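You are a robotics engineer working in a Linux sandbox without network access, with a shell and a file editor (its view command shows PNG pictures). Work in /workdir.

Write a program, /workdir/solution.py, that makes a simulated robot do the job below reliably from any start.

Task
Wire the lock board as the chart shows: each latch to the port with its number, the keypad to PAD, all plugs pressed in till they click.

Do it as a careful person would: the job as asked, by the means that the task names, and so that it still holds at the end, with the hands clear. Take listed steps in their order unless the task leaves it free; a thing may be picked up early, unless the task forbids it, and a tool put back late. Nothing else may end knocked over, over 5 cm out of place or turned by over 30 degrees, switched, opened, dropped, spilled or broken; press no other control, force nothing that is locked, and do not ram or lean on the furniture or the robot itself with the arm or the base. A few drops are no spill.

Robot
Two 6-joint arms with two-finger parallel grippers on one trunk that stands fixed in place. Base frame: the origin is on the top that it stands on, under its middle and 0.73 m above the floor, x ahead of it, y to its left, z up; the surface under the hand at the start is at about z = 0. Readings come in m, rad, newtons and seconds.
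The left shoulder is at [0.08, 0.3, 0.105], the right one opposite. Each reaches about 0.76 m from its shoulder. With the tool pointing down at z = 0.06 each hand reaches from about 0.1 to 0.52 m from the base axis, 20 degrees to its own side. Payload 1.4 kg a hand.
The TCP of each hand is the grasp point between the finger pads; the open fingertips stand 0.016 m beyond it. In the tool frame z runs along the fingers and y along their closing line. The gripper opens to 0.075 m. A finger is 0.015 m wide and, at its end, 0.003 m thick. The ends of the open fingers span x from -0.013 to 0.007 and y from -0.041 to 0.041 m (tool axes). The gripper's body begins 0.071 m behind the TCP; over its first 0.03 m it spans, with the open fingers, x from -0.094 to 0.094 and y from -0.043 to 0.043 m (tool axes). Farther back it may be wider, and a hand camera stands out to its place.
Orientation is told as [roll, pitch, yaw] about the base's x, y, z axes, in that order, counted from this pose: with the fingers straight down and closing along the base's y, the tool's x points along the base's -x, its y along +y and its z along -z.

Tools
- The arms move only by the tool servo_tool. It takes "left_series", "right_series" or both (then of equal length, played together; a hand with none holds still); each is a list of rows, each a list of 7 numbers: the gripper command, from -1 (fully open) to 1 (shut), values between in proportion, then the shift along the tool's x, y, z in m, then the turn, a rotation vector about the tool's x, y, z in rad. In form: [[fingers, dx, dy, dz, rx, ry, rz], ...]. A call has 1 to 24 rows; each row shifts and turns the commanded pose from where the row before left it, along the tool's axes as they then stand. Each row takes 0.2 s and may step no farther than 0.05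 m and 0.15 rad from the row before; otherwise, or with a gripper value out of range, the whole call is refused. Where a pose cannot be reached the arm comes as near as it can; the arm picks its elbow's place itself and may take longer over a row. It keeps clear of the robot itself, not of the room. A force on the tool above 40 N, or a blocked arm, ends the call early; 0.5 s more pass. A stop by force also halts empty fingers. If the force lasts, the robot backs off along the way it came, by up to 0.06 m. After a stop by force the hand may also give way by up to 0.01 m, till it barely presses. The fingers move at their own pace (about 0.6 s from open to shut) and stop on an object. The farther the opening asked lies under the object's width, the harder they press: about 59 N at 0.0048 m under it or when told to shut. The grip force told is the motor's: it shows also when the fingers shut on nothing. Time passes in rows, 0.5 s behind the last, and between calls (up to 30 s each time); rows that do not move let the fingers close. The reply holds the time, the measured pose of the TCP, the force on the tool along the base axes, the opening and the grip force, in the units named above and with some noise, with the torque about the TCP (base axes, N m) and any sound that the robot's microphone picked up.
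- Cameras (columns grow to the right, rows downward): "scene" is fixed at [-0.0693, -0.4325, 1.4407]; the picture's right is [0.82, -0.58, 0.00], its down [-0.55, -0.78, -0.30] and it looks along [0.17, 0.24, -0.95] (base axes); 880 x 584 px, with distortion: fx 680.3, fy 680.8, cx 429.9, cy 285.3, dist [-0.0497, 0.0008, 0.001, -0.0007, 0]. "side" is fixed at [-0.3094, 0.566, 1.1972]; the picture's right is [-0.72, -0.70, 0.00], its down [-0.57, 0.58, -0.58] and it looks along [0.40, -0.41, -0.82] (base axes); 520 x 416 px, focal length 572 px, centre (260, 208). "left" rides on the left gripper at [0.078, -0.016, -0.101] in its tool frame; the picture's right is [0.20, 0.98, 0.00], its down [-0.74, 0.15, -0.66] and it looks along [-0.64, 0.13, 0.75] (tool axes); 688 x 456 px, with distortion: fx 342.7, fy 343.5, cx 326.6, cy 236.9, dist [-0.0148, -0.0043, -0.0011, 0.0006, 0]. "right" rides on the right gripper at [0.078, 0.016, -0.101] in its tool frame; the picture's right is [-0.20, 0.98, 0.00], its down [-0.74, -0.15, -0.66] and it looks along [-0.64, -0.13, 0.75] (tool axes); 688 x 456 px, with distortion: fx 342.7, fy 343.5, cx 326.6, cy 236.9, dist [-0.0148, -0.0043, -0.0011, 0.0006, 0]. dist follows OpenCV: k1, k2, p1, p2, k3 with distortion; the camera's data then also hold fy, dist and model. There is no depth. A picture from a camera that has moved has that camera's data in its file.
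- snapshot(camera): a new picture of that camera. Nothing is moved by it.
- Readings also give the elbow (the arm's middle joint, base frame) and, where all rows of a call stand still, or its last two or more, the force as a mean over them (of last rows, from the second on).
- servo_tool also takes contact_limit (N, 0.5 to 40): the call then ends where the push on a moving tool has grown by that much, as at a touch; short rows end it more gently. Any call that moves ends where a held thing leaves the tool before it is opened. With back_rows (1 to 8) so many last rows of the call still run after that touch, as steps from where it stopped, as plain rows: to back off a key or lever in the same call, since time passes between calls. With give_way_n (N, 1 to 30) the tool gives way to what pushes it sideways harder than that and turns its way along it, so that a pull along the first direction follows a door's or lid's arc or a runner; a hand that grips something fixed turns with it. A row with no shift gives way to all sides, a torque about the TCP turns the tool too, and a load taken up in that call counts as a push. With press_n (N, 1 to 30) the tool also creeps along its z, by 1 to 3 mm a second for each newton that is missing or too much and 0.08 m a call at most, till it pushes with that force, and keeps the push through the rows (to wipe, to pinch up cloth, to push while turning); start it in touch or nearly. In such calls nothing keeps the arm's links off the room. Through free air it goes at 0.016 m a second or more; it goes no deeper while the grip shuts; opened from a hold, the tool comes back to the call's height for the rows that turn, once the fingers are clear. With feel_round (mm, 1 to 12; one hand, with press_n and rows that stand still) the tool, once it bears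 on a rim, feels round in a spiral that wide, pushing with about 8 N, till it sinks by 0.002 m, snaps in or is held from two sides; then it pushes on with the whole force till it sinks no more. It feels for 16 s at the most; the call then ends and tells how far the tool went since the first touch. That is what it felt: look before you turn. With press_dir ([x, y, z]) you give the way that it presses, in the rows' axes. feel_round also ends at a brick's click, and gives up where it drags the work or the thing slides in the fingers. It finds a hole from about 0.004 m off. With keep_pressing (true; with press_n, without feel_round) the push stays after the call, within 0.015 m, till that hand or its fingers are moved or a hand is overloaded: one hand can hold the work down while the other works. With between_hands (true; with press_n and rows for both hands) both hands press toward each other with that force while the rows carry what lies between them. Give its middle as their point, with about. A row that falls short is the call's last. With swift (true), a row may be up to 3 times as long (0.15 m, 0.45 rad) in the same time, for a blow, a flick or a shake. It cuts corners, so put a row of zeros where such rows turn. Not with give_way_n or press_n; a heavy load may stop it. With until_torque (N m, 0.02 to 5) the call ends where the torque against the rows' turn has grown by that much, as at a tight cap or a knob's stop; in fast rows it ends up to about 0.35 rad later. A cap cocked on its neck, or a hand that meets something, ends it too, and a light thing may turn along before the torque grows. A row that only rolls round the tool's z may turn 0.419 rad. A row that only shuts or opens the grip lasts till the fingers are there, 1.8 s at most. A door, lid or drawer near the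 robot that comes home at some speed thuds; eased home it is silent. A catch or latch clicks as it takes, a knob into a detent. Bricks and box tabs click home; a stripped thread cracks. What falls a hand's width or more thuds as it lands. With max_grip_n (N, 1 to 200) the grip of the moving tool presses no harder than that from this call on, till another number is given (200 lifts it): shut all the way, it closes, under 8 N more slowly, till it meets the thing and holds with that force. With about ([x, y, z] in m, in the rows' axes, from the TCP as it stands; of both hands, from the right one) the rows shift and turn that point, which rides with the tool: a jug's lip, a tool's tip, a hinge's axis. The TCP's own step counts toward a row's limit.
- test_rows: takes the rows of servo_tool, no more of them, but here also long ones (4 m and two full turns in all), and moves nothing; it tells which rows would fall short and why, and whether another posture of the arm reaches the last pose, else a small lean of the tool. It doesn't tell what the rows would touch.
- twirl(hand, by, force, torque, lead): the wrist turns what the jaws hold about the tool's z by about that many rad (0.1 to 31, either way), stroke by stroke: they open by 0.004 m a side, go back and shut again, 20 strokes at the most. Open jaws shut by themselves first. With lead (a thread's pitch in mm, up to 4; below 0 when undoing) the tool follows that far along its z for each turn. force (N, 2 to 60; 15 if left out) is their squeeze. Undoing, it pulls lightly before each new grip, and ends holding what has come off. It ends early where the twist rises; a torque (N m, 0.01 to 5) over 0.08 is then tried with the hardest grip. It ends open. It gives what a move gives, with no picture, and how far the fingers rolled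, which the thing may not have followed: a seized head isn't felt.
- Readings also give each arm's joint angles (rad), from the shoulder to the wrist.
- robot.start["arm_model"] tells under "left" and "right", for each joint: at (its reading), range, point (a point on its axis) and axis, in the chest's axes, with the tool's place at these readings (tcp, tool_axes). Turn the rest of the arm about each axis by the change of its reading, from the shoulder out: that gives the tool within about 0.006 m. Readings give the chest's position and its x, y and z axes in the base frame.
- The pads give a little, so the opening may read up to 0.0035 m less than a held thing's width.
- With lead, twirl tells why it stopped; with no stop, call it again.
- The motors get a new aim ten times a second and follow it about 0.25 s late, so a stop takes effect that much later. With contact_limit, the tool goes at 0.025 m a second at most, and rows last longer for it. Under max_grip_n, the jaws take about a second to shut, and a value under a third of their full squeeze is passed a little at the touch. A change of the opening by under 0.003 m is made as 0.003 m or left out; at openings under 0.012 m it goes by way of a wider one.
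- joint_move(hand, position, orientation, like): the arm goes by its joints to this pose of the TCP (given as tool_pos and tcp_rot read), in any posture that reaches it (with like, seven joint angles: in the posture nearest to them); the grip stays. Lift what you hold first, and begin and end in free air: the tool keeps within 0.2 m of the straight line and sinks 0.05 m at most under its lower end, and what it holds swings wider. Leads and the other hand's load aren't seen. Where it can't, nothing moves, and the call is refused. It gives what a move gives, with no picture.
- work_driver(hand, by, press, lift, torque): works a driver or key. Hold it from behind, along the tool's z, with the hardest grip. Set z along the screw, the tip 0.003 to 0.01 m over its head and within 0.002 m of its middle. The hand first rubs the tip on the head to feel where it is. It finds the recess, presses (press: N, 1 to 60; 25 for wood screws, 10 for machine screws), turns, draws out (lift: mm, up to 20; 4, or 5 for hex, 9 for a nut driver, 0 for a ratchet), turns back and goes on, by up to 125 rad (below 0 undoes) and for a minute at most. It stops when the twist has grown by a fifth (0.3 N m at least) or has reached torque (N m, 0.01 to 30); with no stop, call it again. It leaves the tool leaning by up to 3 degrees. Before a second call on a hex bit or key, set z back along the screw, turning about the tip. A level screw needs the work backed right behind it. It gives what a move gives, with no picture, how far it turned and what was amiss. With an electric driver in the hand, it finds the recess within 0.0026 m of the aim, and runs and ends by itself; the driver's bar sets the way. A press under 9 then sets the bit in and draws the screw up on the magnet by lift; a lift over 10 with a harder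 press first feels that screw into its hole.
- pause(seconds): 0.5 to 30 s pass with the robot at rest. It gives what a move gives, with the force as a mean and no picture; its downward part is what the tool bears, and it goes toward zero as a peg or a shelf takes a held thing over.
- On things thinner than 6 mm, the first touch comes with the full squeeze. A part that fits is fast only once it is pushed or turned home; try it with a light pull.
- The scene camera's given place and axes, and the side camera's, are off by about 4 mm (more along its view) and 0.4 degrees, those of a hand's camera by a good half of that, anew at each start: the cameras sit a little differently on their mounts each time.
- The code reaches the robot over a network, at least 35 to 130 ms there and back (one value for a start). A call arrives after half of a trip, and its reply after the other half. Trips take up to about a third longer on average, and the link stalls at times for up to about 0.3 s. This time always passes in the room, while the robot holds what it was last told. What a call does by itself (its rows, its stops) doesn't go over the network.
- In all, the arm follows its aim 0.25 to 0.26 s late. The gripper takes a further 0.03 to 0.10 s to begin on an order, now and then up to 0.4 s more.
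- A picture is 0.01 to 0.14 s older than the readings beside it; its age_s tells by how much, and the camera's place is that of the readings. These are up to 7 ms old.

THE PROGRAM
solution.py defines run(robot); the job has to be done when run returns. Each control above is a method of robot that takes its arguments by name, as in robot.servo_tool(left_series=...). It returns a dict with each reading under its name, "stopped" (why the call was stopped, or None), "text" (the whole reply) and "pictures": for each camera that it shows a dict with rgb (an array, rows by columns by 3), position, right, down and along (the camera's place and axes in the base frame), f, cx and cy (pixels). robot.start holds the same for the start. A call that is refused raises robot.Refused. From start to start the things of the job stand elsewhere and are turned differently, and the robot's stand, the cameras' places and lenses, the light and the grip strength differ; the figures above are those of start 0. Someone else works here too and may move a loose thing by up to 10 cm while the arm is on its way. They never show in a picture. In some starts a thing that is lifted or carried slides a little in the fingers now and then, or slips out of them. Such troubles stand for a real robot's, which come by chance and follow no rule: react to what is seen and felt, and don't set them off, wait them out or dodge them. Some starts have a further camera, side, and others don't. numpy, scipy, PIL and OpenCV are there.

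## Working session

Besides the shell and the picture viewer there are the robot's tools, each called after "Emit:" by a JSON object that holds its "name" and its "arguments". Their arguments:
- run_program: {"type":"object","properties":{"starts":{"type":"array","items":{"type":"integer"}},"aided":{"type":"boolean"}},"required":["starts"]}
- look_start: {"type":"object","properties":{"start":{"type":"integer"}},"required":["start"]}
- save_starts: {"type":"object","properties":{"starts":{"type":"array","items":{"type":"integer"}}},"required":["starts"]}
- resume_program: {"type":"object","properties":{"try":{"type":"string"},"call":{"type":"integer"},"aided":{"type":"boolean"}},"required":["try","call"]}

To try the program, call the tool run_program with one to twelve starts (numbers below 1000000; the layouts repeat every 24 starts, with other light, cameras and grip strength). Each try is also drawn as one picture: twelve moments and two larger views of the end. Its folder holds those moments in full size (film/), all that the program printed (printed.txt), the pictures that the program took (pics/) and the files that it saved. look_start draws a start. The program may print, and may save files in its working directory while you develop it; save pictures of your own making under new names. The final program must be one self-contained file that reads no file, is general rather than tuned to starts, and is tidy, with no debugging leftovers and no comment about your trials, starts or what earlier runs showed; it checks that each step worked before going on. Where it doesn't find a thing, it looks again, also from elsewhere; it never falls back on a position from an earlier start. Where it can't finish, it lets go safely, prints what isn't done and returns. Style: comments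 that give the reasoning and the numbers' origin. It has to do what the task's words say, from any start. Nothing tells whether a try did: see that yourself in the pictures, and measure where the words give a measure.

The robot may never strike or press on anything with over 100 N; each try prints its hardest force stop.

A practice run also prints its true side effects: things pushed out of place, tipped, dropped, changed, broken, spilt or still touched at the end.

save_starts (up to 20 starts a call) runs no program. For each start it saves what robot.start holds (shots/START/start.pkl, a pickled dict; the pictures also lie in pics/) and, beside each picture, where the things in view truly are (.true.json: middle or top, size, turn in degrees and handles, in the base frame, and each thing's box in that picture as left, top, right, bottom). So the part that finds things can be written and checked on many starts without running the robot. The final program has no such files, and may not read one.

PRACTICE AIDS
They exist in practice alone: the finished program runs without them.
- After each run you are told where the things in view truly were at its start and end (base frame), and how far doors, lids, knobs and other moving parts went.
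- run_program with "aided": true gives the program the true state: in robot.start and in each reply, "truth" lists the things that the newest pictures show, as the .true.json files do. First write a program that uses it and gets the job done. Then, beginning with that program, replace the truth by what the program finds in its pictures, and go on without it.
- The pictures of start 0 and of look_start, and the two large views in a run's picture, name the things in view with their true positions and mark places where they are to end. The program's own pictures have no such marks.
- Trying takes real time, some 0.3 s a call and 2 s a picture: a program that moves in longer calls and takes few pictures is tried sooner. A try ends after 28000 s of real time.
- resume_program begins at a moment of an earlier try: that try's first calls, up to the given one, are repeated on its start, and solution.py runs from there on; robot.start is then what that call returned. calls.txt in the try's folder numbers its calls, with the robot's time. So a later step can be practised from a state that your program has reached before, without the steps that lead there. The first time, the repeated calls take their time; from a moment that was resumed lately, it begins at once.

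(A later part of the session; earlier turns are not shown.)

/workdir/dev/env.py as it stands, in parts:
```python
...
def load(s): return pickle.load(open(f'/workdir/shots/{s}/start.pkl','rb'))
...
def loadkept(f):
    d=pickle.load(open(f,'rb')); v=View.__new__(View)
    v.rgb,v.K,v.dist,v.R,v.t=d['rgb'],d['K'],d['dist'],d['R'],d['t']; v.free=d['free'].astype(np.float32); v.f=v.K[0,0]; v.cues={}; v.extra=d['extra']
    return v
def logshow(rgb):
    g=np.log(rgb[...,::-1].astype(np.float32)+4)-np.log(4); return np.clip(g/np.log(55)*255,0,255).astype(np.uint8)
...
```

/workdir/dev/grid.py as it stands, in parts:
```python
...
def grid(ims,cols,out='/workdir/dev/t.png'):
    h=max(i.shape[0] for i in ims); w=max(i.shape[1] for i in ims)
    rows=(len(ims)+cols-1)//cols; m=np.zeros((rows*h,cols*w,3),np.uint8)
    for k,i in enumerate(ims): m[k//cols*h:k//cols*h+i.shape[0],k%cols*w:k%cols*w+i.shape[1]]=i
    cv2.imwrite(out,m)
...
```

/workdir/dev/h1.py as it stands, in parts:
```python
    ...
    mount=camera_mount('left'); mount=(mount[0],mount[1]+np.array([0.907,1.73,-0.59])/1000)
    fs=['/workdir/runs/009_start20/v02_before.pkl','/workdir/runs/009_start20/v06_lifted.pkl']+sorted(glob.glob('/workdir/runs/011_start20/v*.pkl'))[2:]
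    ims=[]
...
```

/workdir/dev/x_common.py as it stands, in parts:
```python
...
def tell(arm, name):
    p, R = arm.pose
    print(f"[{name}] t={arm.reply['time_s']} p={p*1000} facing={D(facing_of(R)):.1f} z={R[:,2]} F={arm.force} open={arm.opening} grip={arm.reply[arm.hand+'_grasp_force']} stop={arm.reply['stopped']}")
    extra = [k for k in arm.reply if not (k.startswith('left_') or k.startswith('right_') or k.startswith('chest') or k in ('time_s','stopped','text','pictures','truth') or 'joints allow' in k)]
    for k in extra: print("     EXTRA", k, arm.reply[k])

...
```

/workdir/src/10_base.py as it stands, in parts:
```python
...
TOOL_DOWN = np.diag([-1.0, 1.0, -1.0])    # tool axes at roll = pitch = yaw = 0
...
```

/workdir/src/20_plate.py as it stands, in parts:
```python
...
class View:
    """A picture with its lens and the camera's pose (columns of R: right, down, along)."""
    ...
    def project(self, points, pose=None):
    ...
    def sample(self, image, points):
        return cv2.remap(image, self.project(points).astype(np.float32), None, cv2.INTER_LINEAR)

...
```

View /workdir/start0/pics/000_scene.png

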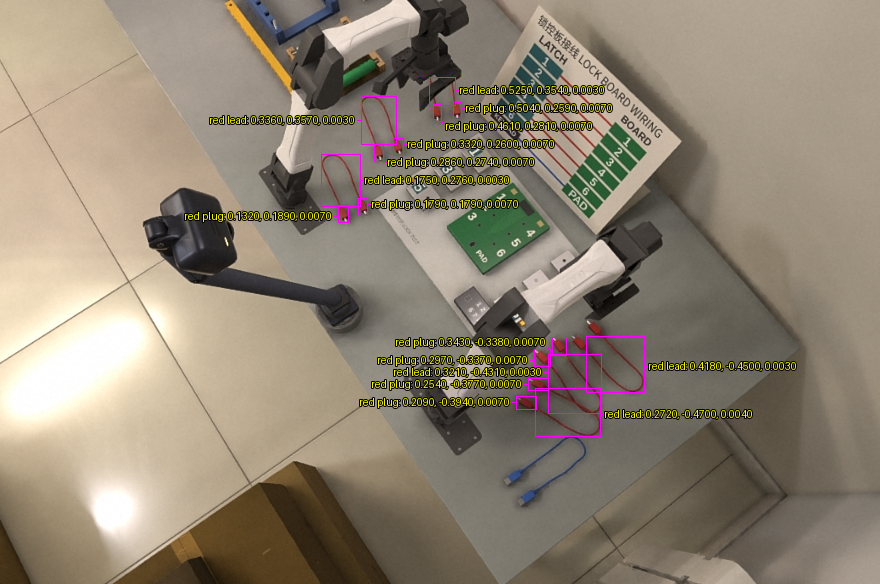

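```bash
cd /workdir/dev; cat grid.py; cat > o1.py <<'E'
from env import *
import os
# ortho views of all layouts
def ortho(s,res=2.2):
    st=load(s); v=View(st['pictures']['scene'])
    X,Y=np.mgrid[0.72:-0.05:-res/1000,0.85:-0.75:-res/1000]
    im=v.sample(v.rgb,np.dstack([X,Y,X*0+0.005]))[:,:,::-1].copy()
    for y in (0.3,-0.3):
        c=(int((0.85-y)*1000/res),int((0.72-0.06)*1000/res))
        cv2.circle(im,c,int(480/res),(0,255,255),1)
    cv2.putText(im,str(s),(5,20),0,.7,(0,0,255),2)
    return im
a=int(sys.argv[1])
grid([ortho(s) for s in range(a,a+8)],2)
E
python3 o1.py 0; cp t.png o_a.png; python3 o1.py 8; cp t.png o_b.png; python3 o1.py 16; cp t.png o_c.png
```

```text
import sys,cv2,numpy as np,os
def grid(ims,cols,out='/workdir/dev/t.png'):
    h=max(i.shape[0] for i in ims); w=max(i.shape[1] for i in ims)
    rows=(len(ims)+cols-1)//cols; m=np.zeros((rows*h,cols*w,3),np.uint8)
    for k,i in enumerate(ims): m[k//cols*h:k//cols*h+i.shape[0],k%cols*w:k%cols*w+i.shape[1]]=i
    cv2.imwrite(out,m)
if __name__=='__main__':
    cols=int(sys.argv[1]); sc=float(sys.argv[2]); ims=[]
    for f in sys.argv[3:]:
        im=cv2.imread(f); im=cv2.resize(im,None,fx=sc,fy=sc,interpolation=cv2.INTER_AREA if sc<1 else cv2.INTER_CUBIC)
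        cv2.putText(im,os.path.basename(f)[:-4],(5,18),0,.6,(0,255,255),2); ims.append(im)
    grid(ims,cols)
```

View /workdir/dev/o_a.png

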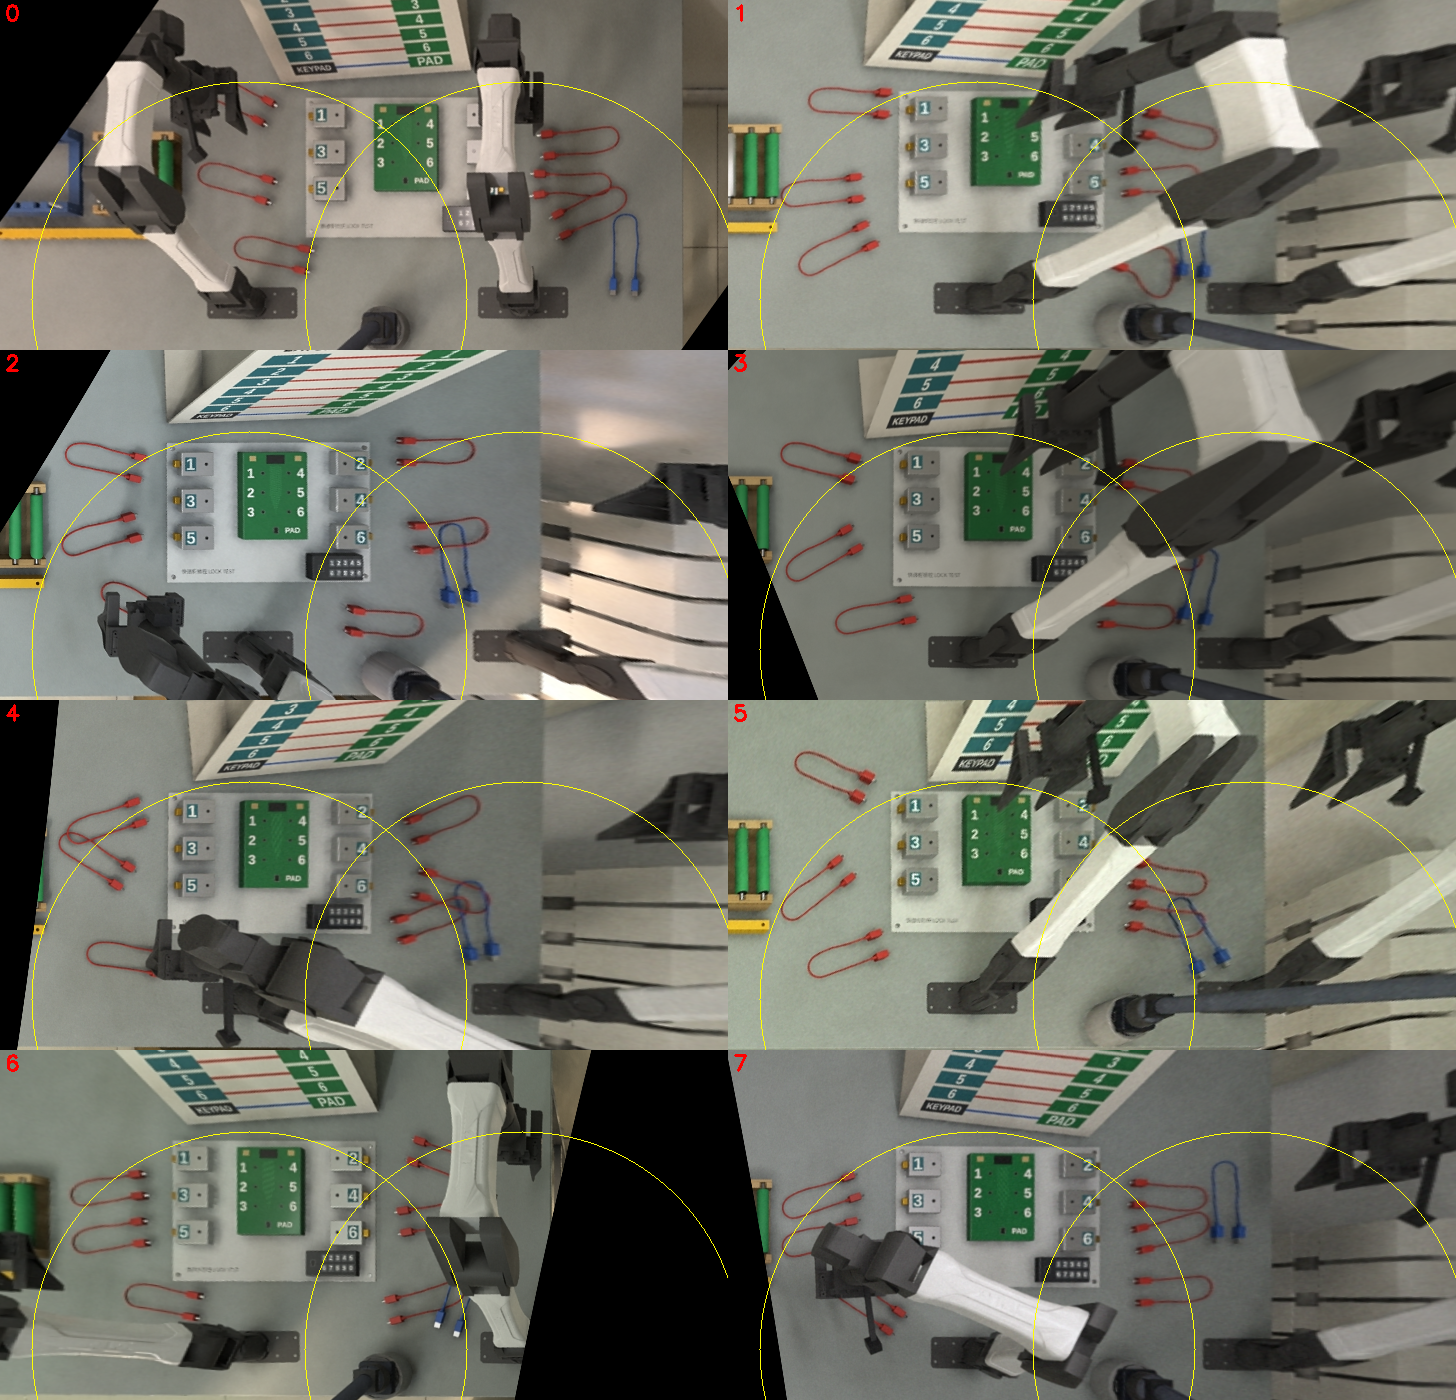

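View /workdir/dev/o_b.png

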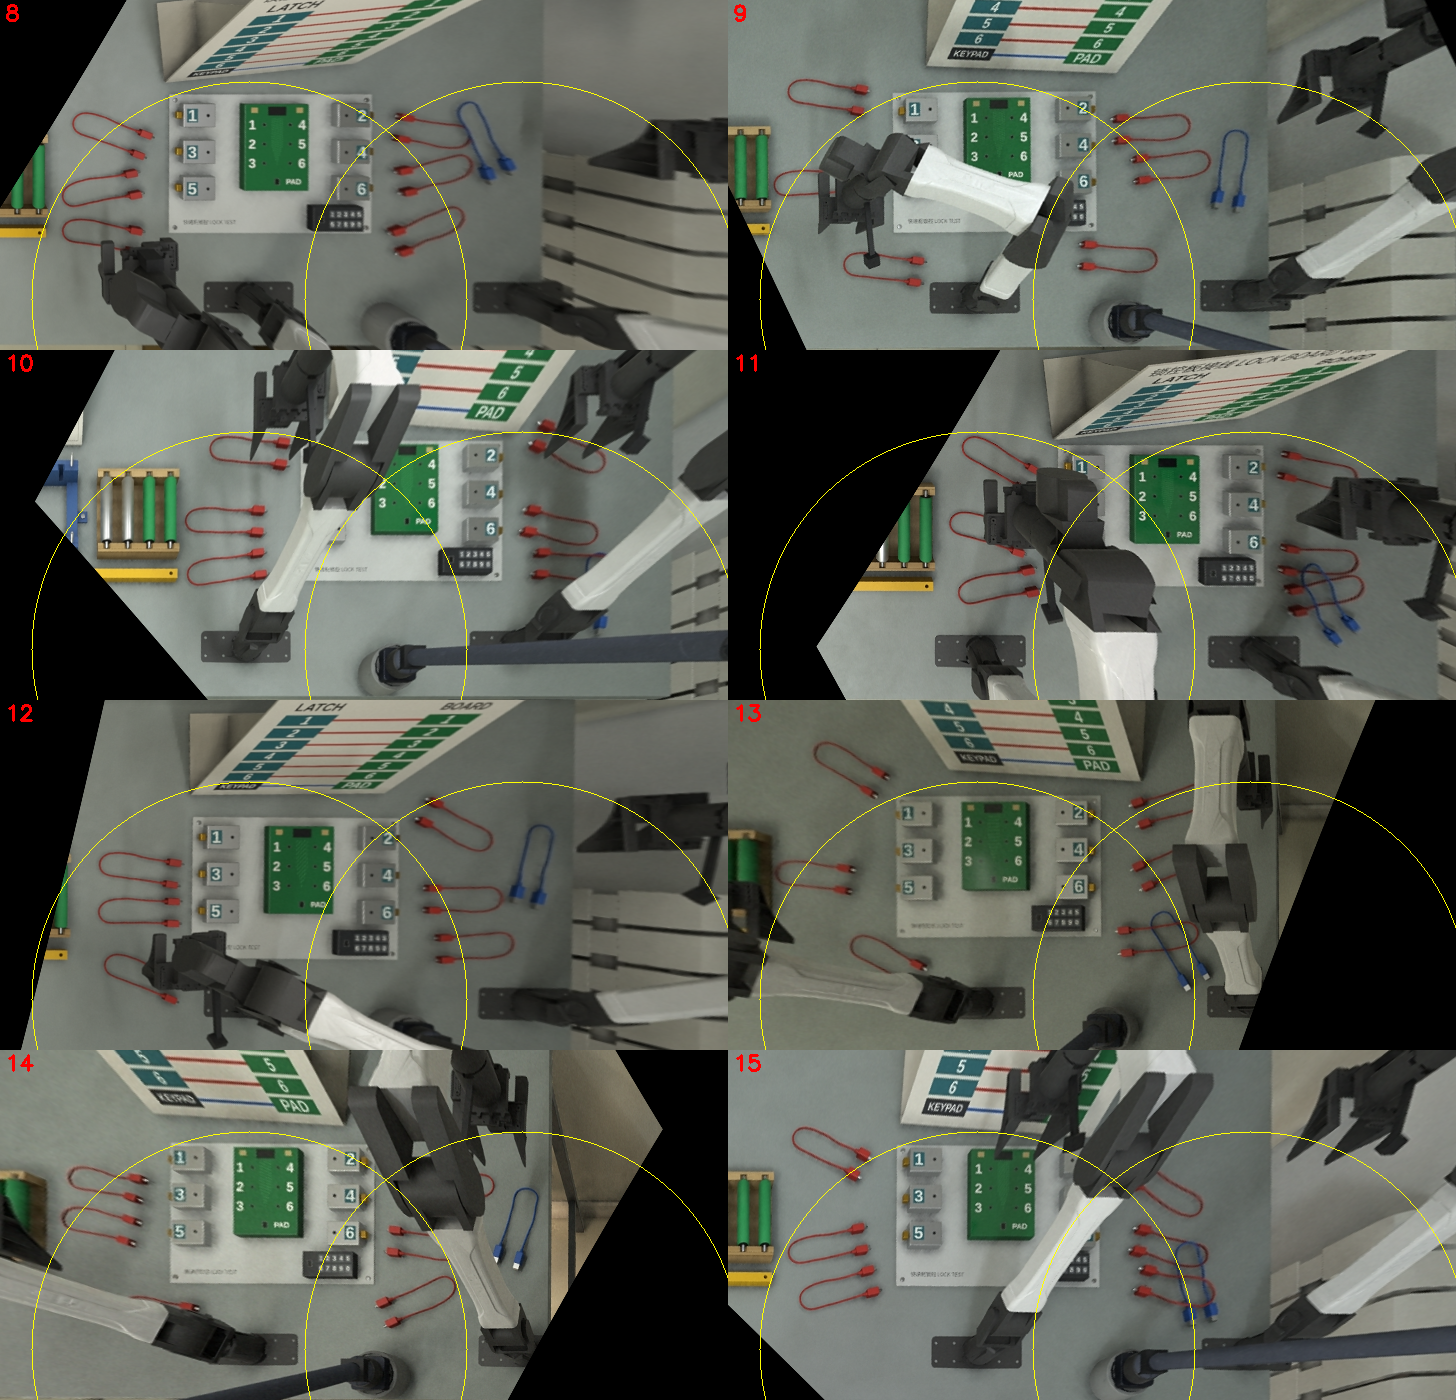

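View /workdir/dev/o_c.png

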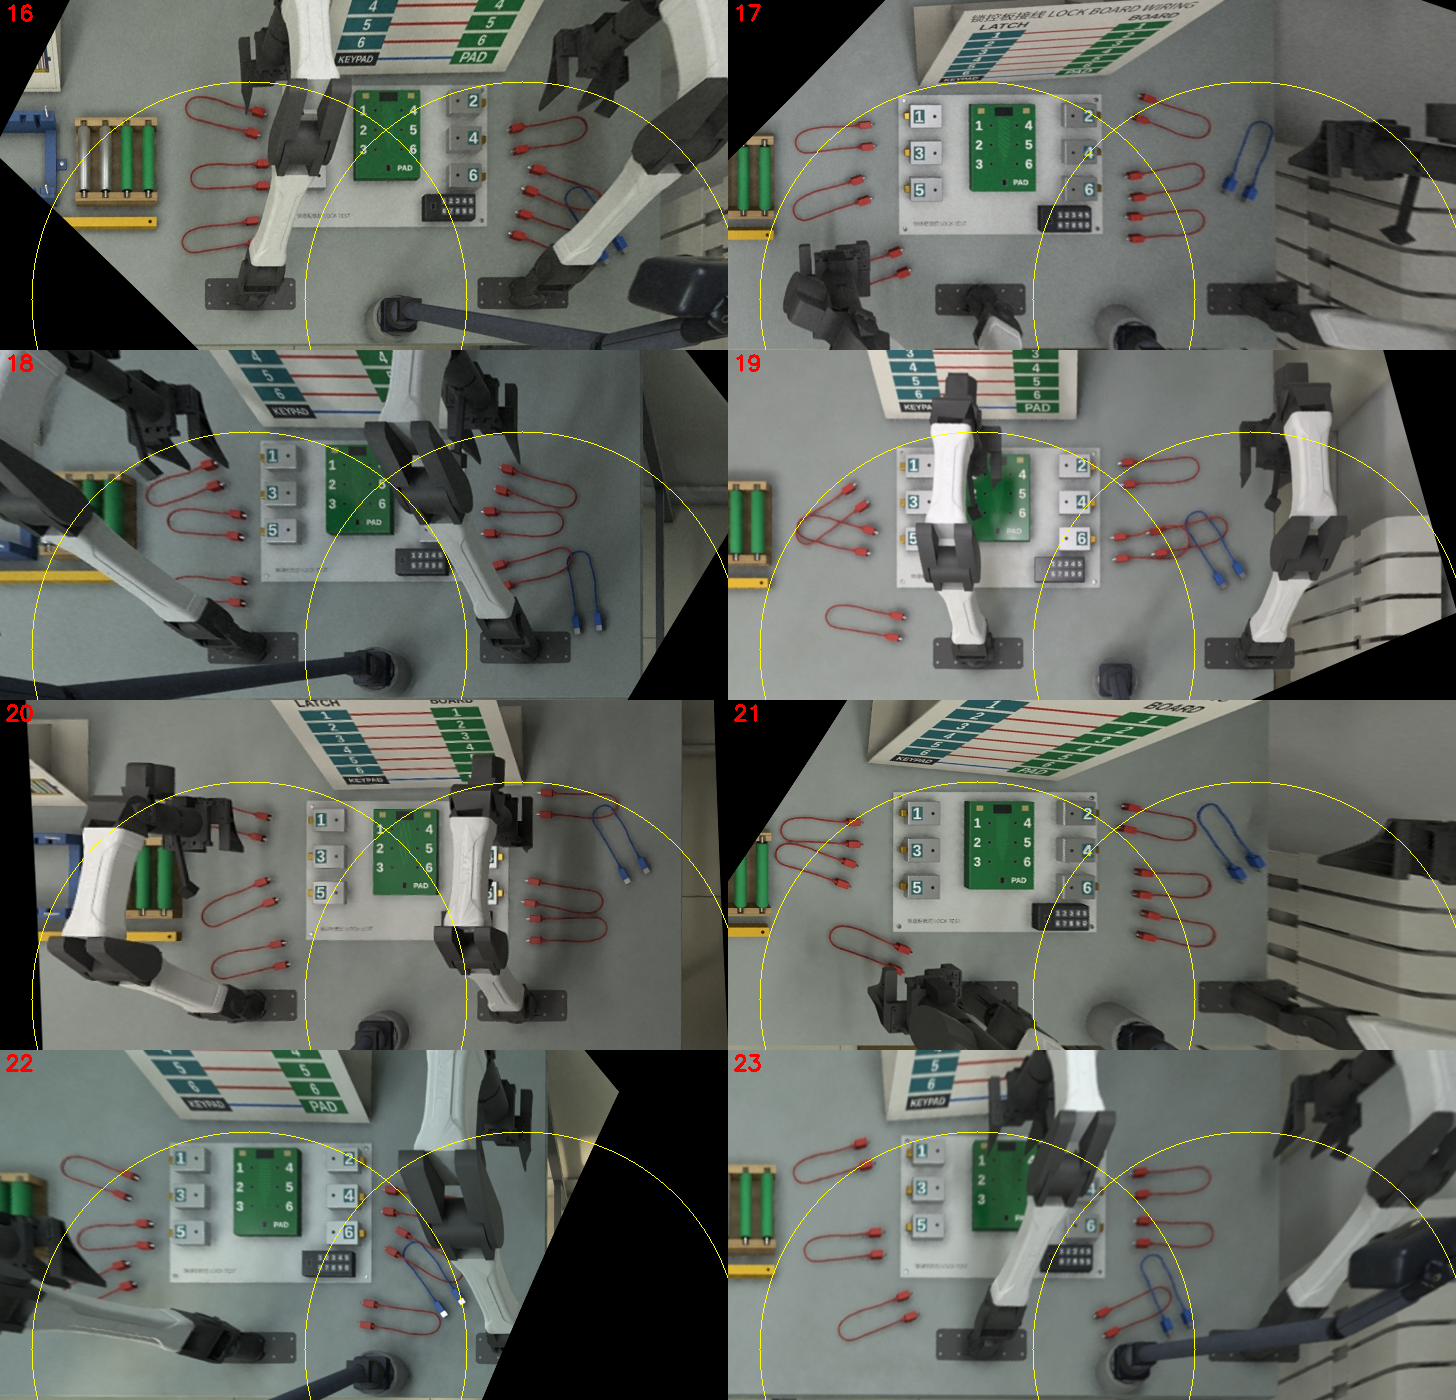

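```bash
cd /workdir/runs; ls 015_start20 015_start20/pics 015_start20/film; cat 015_start20/printed.txt | cut -c1-600 | head -30; cd ../dev; cat > o2.py <<'E'
from env import *
fs=sorted(glob.glob('/workdir/runs/015_start20/v*.pkl'))
grid([cv2.resize(loadkept(f).rgb[...,::-1],None,fx=.75,fy=.75,interpolation=cv2.INTER_AREA) for f in fs],3)
E
python3 o2.py
```

```text
015_start20:
calls.txt
film
film.png
log.pkl
pics
printed.txt
s6.pkl
solution.py
v01_B.pkl
v02_B.pkl
v03_B.pkl
v04_B.pkl
v05_B.pkl
v06_B.pkl

015_start20/film:
00_61s.png
01_72s.png
02_77s.png
03_90s.png
04_98s.png
05_103s.png
06_115s.png
07_122s.png
08_136s.png
09_151s.png
10_160s.png
11_175s.png

015_start20/pics:
121_left.json
121_left.png
126_left.json
126_left.png
127_left.json
127_left.png
130_left.json
130_left.png
131_left.json
131_left.png
133_left.json
133_left.png
134_left.json
134_left.png
136_left.json
136_left.png
137_left.json
137_left.png
140_left.json
140_left.png
141_left.json
141_left.png
143_left.json
143_left.png
144_left.json
144_left.png
145_side.json
145_side.png
146_scene.json
146_scene.png
marks 10
[{'name': 'red plug', 'centre': [0.379, 0.181, 0.019], 'yaw': -6.0, 'tilt': 37, 'foot_top_z': [-0.005, 0.042]}, {'name': 'red plug', 'centre': [0.389, 0.105, 0.032], 'yaw': -23.0, 'tilt': 2, 'foot_top_z': [0.009, 0.054]}] [(0.163, [[0.389, 0.105, 0.053], [0.389, 0.105, 0.053], [0.367, 0.179, 0.036], [0.315, 0.168, 0.139]])]
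marks 10
[{'name': 'red plug', 'centre': [0.381, 0.18, 0.019], 'yaw': -8.0, 'tilt': 34, 'foot_top_z': [-0.005, 0.043]}, {'name': 'red plug', 'centre': [0.389, 0.105, 0.032], 'yaw': -23.0, 'tilt': 2, 'foot_top_z': [0.009, 0.054]}] [(0.162, [[0.389, 0.105, 0.053], [0.389, 0.105, 0.053], [0.374, 0.193, 0.162], [0.348, 0.188, 0.131]])]
marks 16
[{'name': 'red plug', 'centre': [0.378, 0.183, 0.018], 'yaw': 0.0, 'tilt': 40, 'foot_top_z': [-0.004, 0.04]}, {'name': 'red plug', 'centre': [0.39, 0.105, 0.032], 'yaw': -23.0, 'tilt': 2, 'foot_top_z': [0.009, 0.054]}] [(0.159, [[0.389, 0.105, 0.053], [0.389, 0.105, 0.053], [0.348, 0.195, 0.156], [0.333, 0.191, 0.126]])]
marks 10
[{'name': 'red plug', 'centre': [0.379, 0.176, 0.019], 'yaw': -24.0, 'tilt': 51, 'foot_top_z': [-0.003, 0.041]}, {'name': 'red plug', 'centre': [0.39, 0.105, 0.032], 'yaw': -23.0, 'tilt': 2, 'foot_top_z': [0.009, 0.054]}] [(0.15, [[0.303, 0.111, 0.144], [0.389, 0.106, 0.053], [0.367, 0.165, 0.032], [0.295, 0.119, 0.125]])]
marks 16
[{'name': 'red plug', 'centre': [0.379, 0.176, 0.019], 'yaw': -24.0, 'tilt': 51, 'foot_top_z': [-0.003, 0.041]}, {'name': 'red plug', 'centre': [0.39, 0.105, 0.032], 'yaw': -23.0, 'tilt': 2, 'foot_top_z': [0.009, 0.054]}] [(0.15, [[0.303, 0.11, 0.144], [0.389, 0.106, 0.053], [0.367, 0.165, 0.032], [0.295, 0.119, 0.125]])]
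marks 8
[{'name': 'red plug', 'centre': [0.408, 0.172, 0.019], 'yaw': -3.0, 'tilt': 38, 'foot_top_z': [-0.005, 0.042]}, {'name': 'red plug', 'centre': [0.39, 0.105, 0.032], 'yaw': -23.0, 'tilt': 2, 'foot_top_z': [0.009, 0.054]}] [(0.157, [[0.468, 0.105, 0.134], [0.468, 0.105, 0.138], [0.412, 0.159, 0.036], [0.389, 0.106, 0.053]])]
False 6 [-1.5318  0.0904 -1.7358] [-0.9819 -0.8407 -0.7373]
False 6 [-0.4315  0.2522  1.2845] [0.433  0.3207 0.2477]
False 6 [-0.2083  0.1919 -2.6866] [-0.7818  2.4839 -2.1083]
False 6 [-1.3613 -1.0917 -1.578 ] [-0.5154 -0.2547 -0.6664]
False 6 [-1.7619  0.94   -2.9658] [ 0.4251 -0.0921  1.2026]
False 6 [-1.6528 -0.3579 -1.2114] [-0.4806 -0.8148  0.1302]
False 6 [-0.7303  0.608   0.1731] [ 1.5236 -0.4115  0.3761]
False 6 [0.6311 0.6522 1.6368] [0.6429 0.7398 0.5378]
False 6 [-0.2549 -1.2159  0.1697] [ 0.9962 -0.5669 -0.4511]
True 0 [-0.1864  0.0863  0.1034] [-0.1864  0.0863  0.1034]
False 6 [ 0.8667  2.1988 -1.6902] [ 0.1672  0.9191 -1.4304]
False 6 [-0.2572 -0.9329 -1.8865] [-1.7184 -0.1035 -1.781 ]
```

View /workdir/dev/t.png

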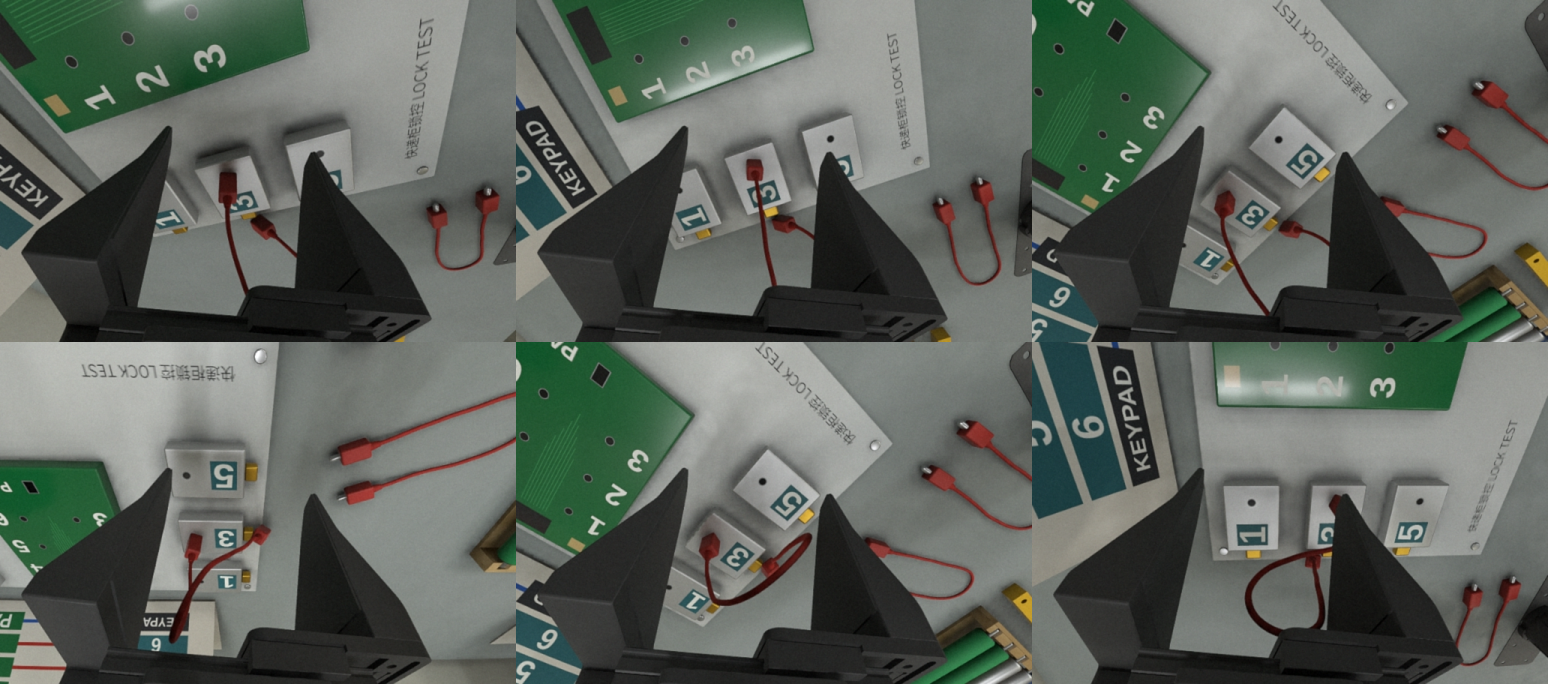

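```bash
cd /workdir/runs; ls 011_start20/pics | tail -4; cd ../dev; cat > o3.py <<'E'
from env import *
ims=[]
f=sorted(glob.glob('/workdir/runs/011_start20/pics/*right.png'))[-1]
ims.append(logshow(cv2.imread(f)[...,::-1]))
for s,cam in ((2,'scene'),(13,'scene'),(20,'scene'),(9,'scene'),(21,'scene')):
    st=load(s); v=View(st['pictures'][cam])
    for h in ('left',):
        p=np.array(st[h+'_tool_pos']); R=Rotation.from_euler('xyz',st[h+'_tcp_rot']).as_matrix()@TOOL_DOWN
        c=v.project(p+[0,0,.08]).astype(int); o=c-[86,57]; o=np.maximum(o,0)
        im=cv2.resize(logshow(v.rgb[o[1]:o[1]+114,o[0]:o[0]+172]),None,fx=4,fy=4,interpolation=cv2.INTER_CUBIC)
        def line(a,b,col): 
            u=(v.project(np.array([p+R@a,p+R@b]))-o+.5)*4; cv2.line(im,tuple(u[0].astype(int)),tuple(u[1].astype(int)),col,1,cv2.LINE_AA)
        line([0,0,0],[.05,0,0],(0,0,255)); line([0,0,0],[0,.05,0],(0,255,0))
        B=[[.094,.043,-.071],[-.094,.043,-.071],[-.094,-.043,-.071],[.094,-.043,-.071]]
        for i in range(4): line(B[i],B[i-1],(0,255,255))
        ims.append(im)
grid([cv2.resize(i,None,fx=.75,fy=.75,interpolation=cv2.INTER_AREA) for i in ims],3)
E
python3 o3.py
```

```text
077_left.json
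077_left.png
080_right.json
080_right.png
```

View /workdir/dev/t.png

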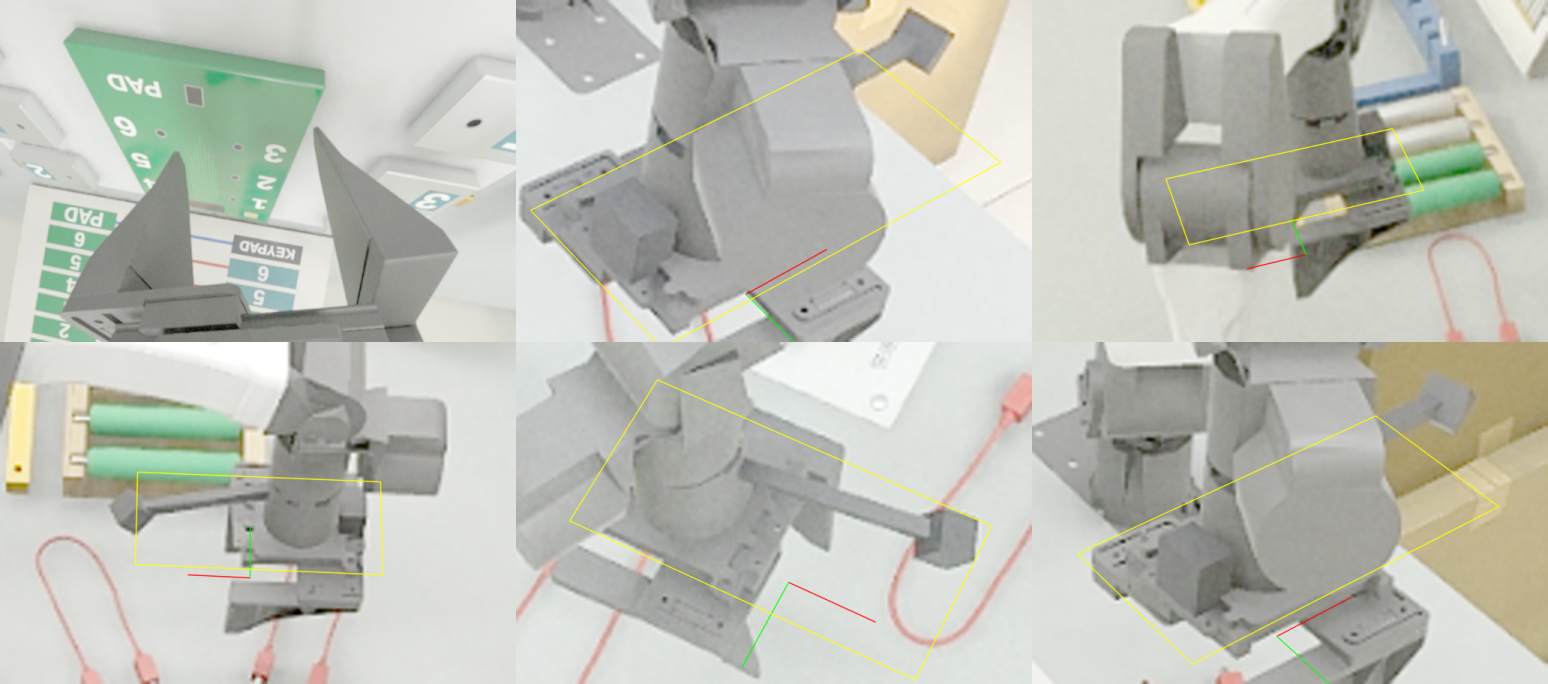

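```bash
cd /workdir/dev; cat > o4.py <<'E'
from env import *
fs=sorted(glob.glob('/workdir/runs/011_start20/v*.pkl'))
fs=[fs[0],fs[3],fs[5],fs[7],fs[9]]+sorted(glob.glob('/workdir/runs/012_start20/v*.pkl'))[1:4:2]+glob.glob('/workdir/runs/009_start20/v*shut.pkl')
ims=[]
for f in fs:
    v=loadkept(f); im=cv2.resize(logshow(v.rgb[160:270,280:370]),None,fx=4,fy=4,interpolation=cv2.INTER_CUBIC)
    cv2.putText(im,f[14:17]+f[-14:-4],(3,15),0,.5,(0,255,255)); ims.append(im)
grid(ims,4)
E
python3 o4.py; cat ../runs/012_start20/printed.txt | cut -c1-250 | head -14
```

```text
[{'name': 'red plug', 'centre': [0.383, 0.187, 0.016], 'yaw': -15.0, 'tilt': 58, 'foot_top_z': [-0.004, 0.037]}, {'name': 'red plug', 'centre': [0.407, 0.165, 0.046], 'yaw': 0.0, 'tilt': 7, 'foot_top_z': [0.023, 0.069]}]
[start] t=53.8 p=[393.3923 155.4693  62.7114] facing=-90.1 z=[-0.0125  0.1619 -0.9867] F=[ 0.8 -0.7 -2.2] open=0.0139 grip=53.3 stop=None
[ 0.0089 -0.0138  0.0166 -0.016   0.0161  0.0147  0.0261  0.007  -0.0132 -0.0017  0.0001  0.0003 -0.001  -0.0001 -0.0011 -0.0026 -0.0008]
marks 5
True
marks 5
[over] t=56.1 p=[375.4377  99.1341  73.5847] facing=-91.2 z=[-0.0024  0.1722 -0.9851] F=[-3.4  2.5 -1.3] open=0.0139 grip=52.4 stop=None
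  my centre [388.5154 105.1115  60.2219] tip off [-0.8556  0.1525 19.3009]
[{'name': 'red plug', 'centre': [0.377, 0.181, 0.019], 'yaw': -23.0, 'tilt': 45, 'foot_top_z': [-0.002, 0.041]}, {'name': 'red plug', 'centre': [0.389, 0.108, 0.056], 'yaw': -1.0, 'tilt': 6, 'foot_top_z': [0.034, 0.079]}]
marks 5
False
marks 4
[over] t=60.7 p=[375.961   98.6483  57.6077] facing=-91.4 z=[-0.0003  0.1718 -0.9851] F=[-0.8  0.2 -0.4] open=0.0139 grip=52.9 stop=None
  my centre [388.6412 104.2019  44.0476] tip off [-0.2662 -0.3472  3.3221]
```

View /workdir/dev/t.png

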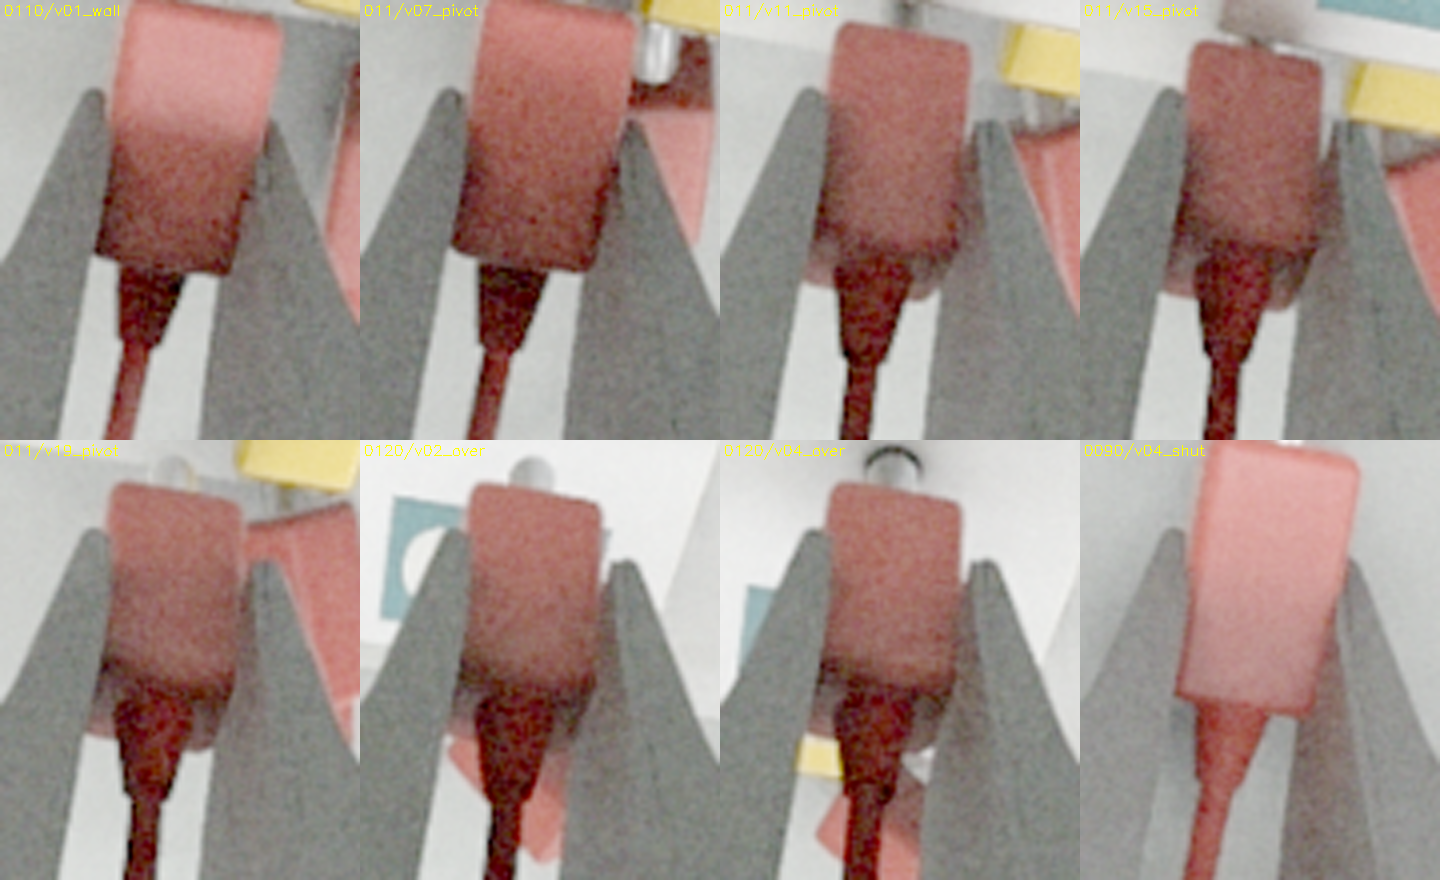

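```bash
cd /workdir; cat dev/x1.py | head -40; cat shots/3/pics/*scene*.true.json | head -c 1500
```

```text
def run(robot):
    plate, sc = search_plate([View(robot.start["pictures"]["scene"])], (0.4, 0.1), (0.1, 0.25), Rd([-2, 0, 2]))
    print(plate.origin, plate.yaw, sc)
    arm = Arm(robot, "left")
    other = Arm(robot, "right")
    for k, (x, y, z, f, t) in enumerate([(-20, 90, 110, -110, 10), (-60, 60, 70, 170, 0), (-18, 150, 50, -100, 0), (0,170,70,-100,25)]):
        aim = plate.point(x, y, z), tool_axes(Rd(f), Rd(t))
        if k == 0:
            arm.jump(arm.joints_for(*aim))
        else:
            arm.move(aim)
        v = arm.look()
        m = measure_mount(v, camera_mount("left"), arm.opening)
        print("mount", None if m is None else (m - camera_mount("left")[1]) * 1000)
        if k == 0 and m is not None:
            arm.mount = arm.mount[0], m
            v.R, v.t = arm.camera_pose()
        before = arm.pose[0]
        t0 = time.time()
        n = arm.sight_plate(v, plate)
        print("marks", n, "shift", (arm.pose[0] - before) * 1000, "err", arm.error, "cpu", time.time() - t0)
        print(" off aim", (arm.pose[0] - aim[0]) * 1000)
        keep(v, "plate")
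    # touch the latch top with shut fingers
    arm.open_to(0.0)
    R = tool_axes(Rd(-100), 0)
    arm.move((plate.point(-18, 165, 30), R), max_grip_n=10)
    arm.wait(3)
    v = arm.look(); print("marks", arm.sight_plate(v, plate)); keep(v, "touch")
    tell(arm, "above latch")
    for k in range(8):
        arm.move((plate.point(-18, 165, 20 - 2 * k), R))
        tell(arm, f"down {20-2*k}")
    arm.move((plate.point(-18, 165, 40), R))
    arm.open_to(0.035)
    plug = np.array([0.479, 0.273, 0.007]); yaw = Rd(-104)
    R = tool_axes(yaw, Rd(25))
    for z in (0.06, 0.03):
        arm.move((plug + [0, 0, z], R), max_grip_n=200)
        v = arm.look(); print("marks", arm.sight_plate(v, plate)); keep(v, "plug")
{"time_s": 0.0, "things": [{"name": "red lead", "centre": [0.133, 0.545, 0.003], "corners": [[0.124, 0.469, 0.007], [0.171, 0.478, 0.007], [0.135, 0.602, 0.002], [0.104, 0.597, 0.002]], "top_z": 0.007, "box": [421, 423, 468, 513]}, {"name": "red plug", "centre": [0.128, 0.448, 0.007], "size": [0.015, 0.014, 0.045], "yaw": 11.0, "tilt": 90, "foot_top_z": [0.0, 0.014], "box": [463, 404, 475, 429]}, {"name": "red plug", "centre": [0.175, 0.457, 0.007], "size": [0.015, 0.014, 0.045], "yaw": 11.0, "tilt": 90, "foot_top_z": [0.0, 0.014], "box": [432, 399, 445, 424]}, {"name": "red lead", "centre": [0.142, -0.084, 0.003], "corners": [[0.158, -0.141, 0.002], [0.169, -0.012, 0.007], [0.121, -0.01, 0.007], [0.126, -0.139, 0.002]], "top_z": 0.007, "box": [523, 202, 560, 240]}, {"name": "red plug", "centre": [0.17, 0.009, 0.007], "size": [0.015, 0.014, 0.045], "yaw": 177.0, "tilt": 90, "foot_top_z": [0.0, 0.014], "box": [518, 233, 526, 246]}, {"name": "red plug", "centre": [0.122, 0.011, 0.007], "size": [0.015, 0.014, 0.045], "yaw": 177.0, "tilt": 90, "foot_top_z": [0.0, 0.014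], "box": [537, 240, 548, 254]}, {"name": "red lead", "centre": [0.26, 0.66, 0.003], "corners": [[0.274, 0.585, 0.007], [0.316, 0.608, 0.007], [0.245, 0.716, 0.002], [0.217, 0.701, 0.002]], "top_z": 0.007, "box": [307, 459, 349, 556]}, {"name": "red plug", "centre": [0.284, 0.566, 0.007], "size": [0.015, 0.014, 0.045], "yaw": 28.0, "tilt": 90, "foot_top_z": [0.0, 0.014], "box": [339, 433, 350, 460]}, {"name": "red p
```

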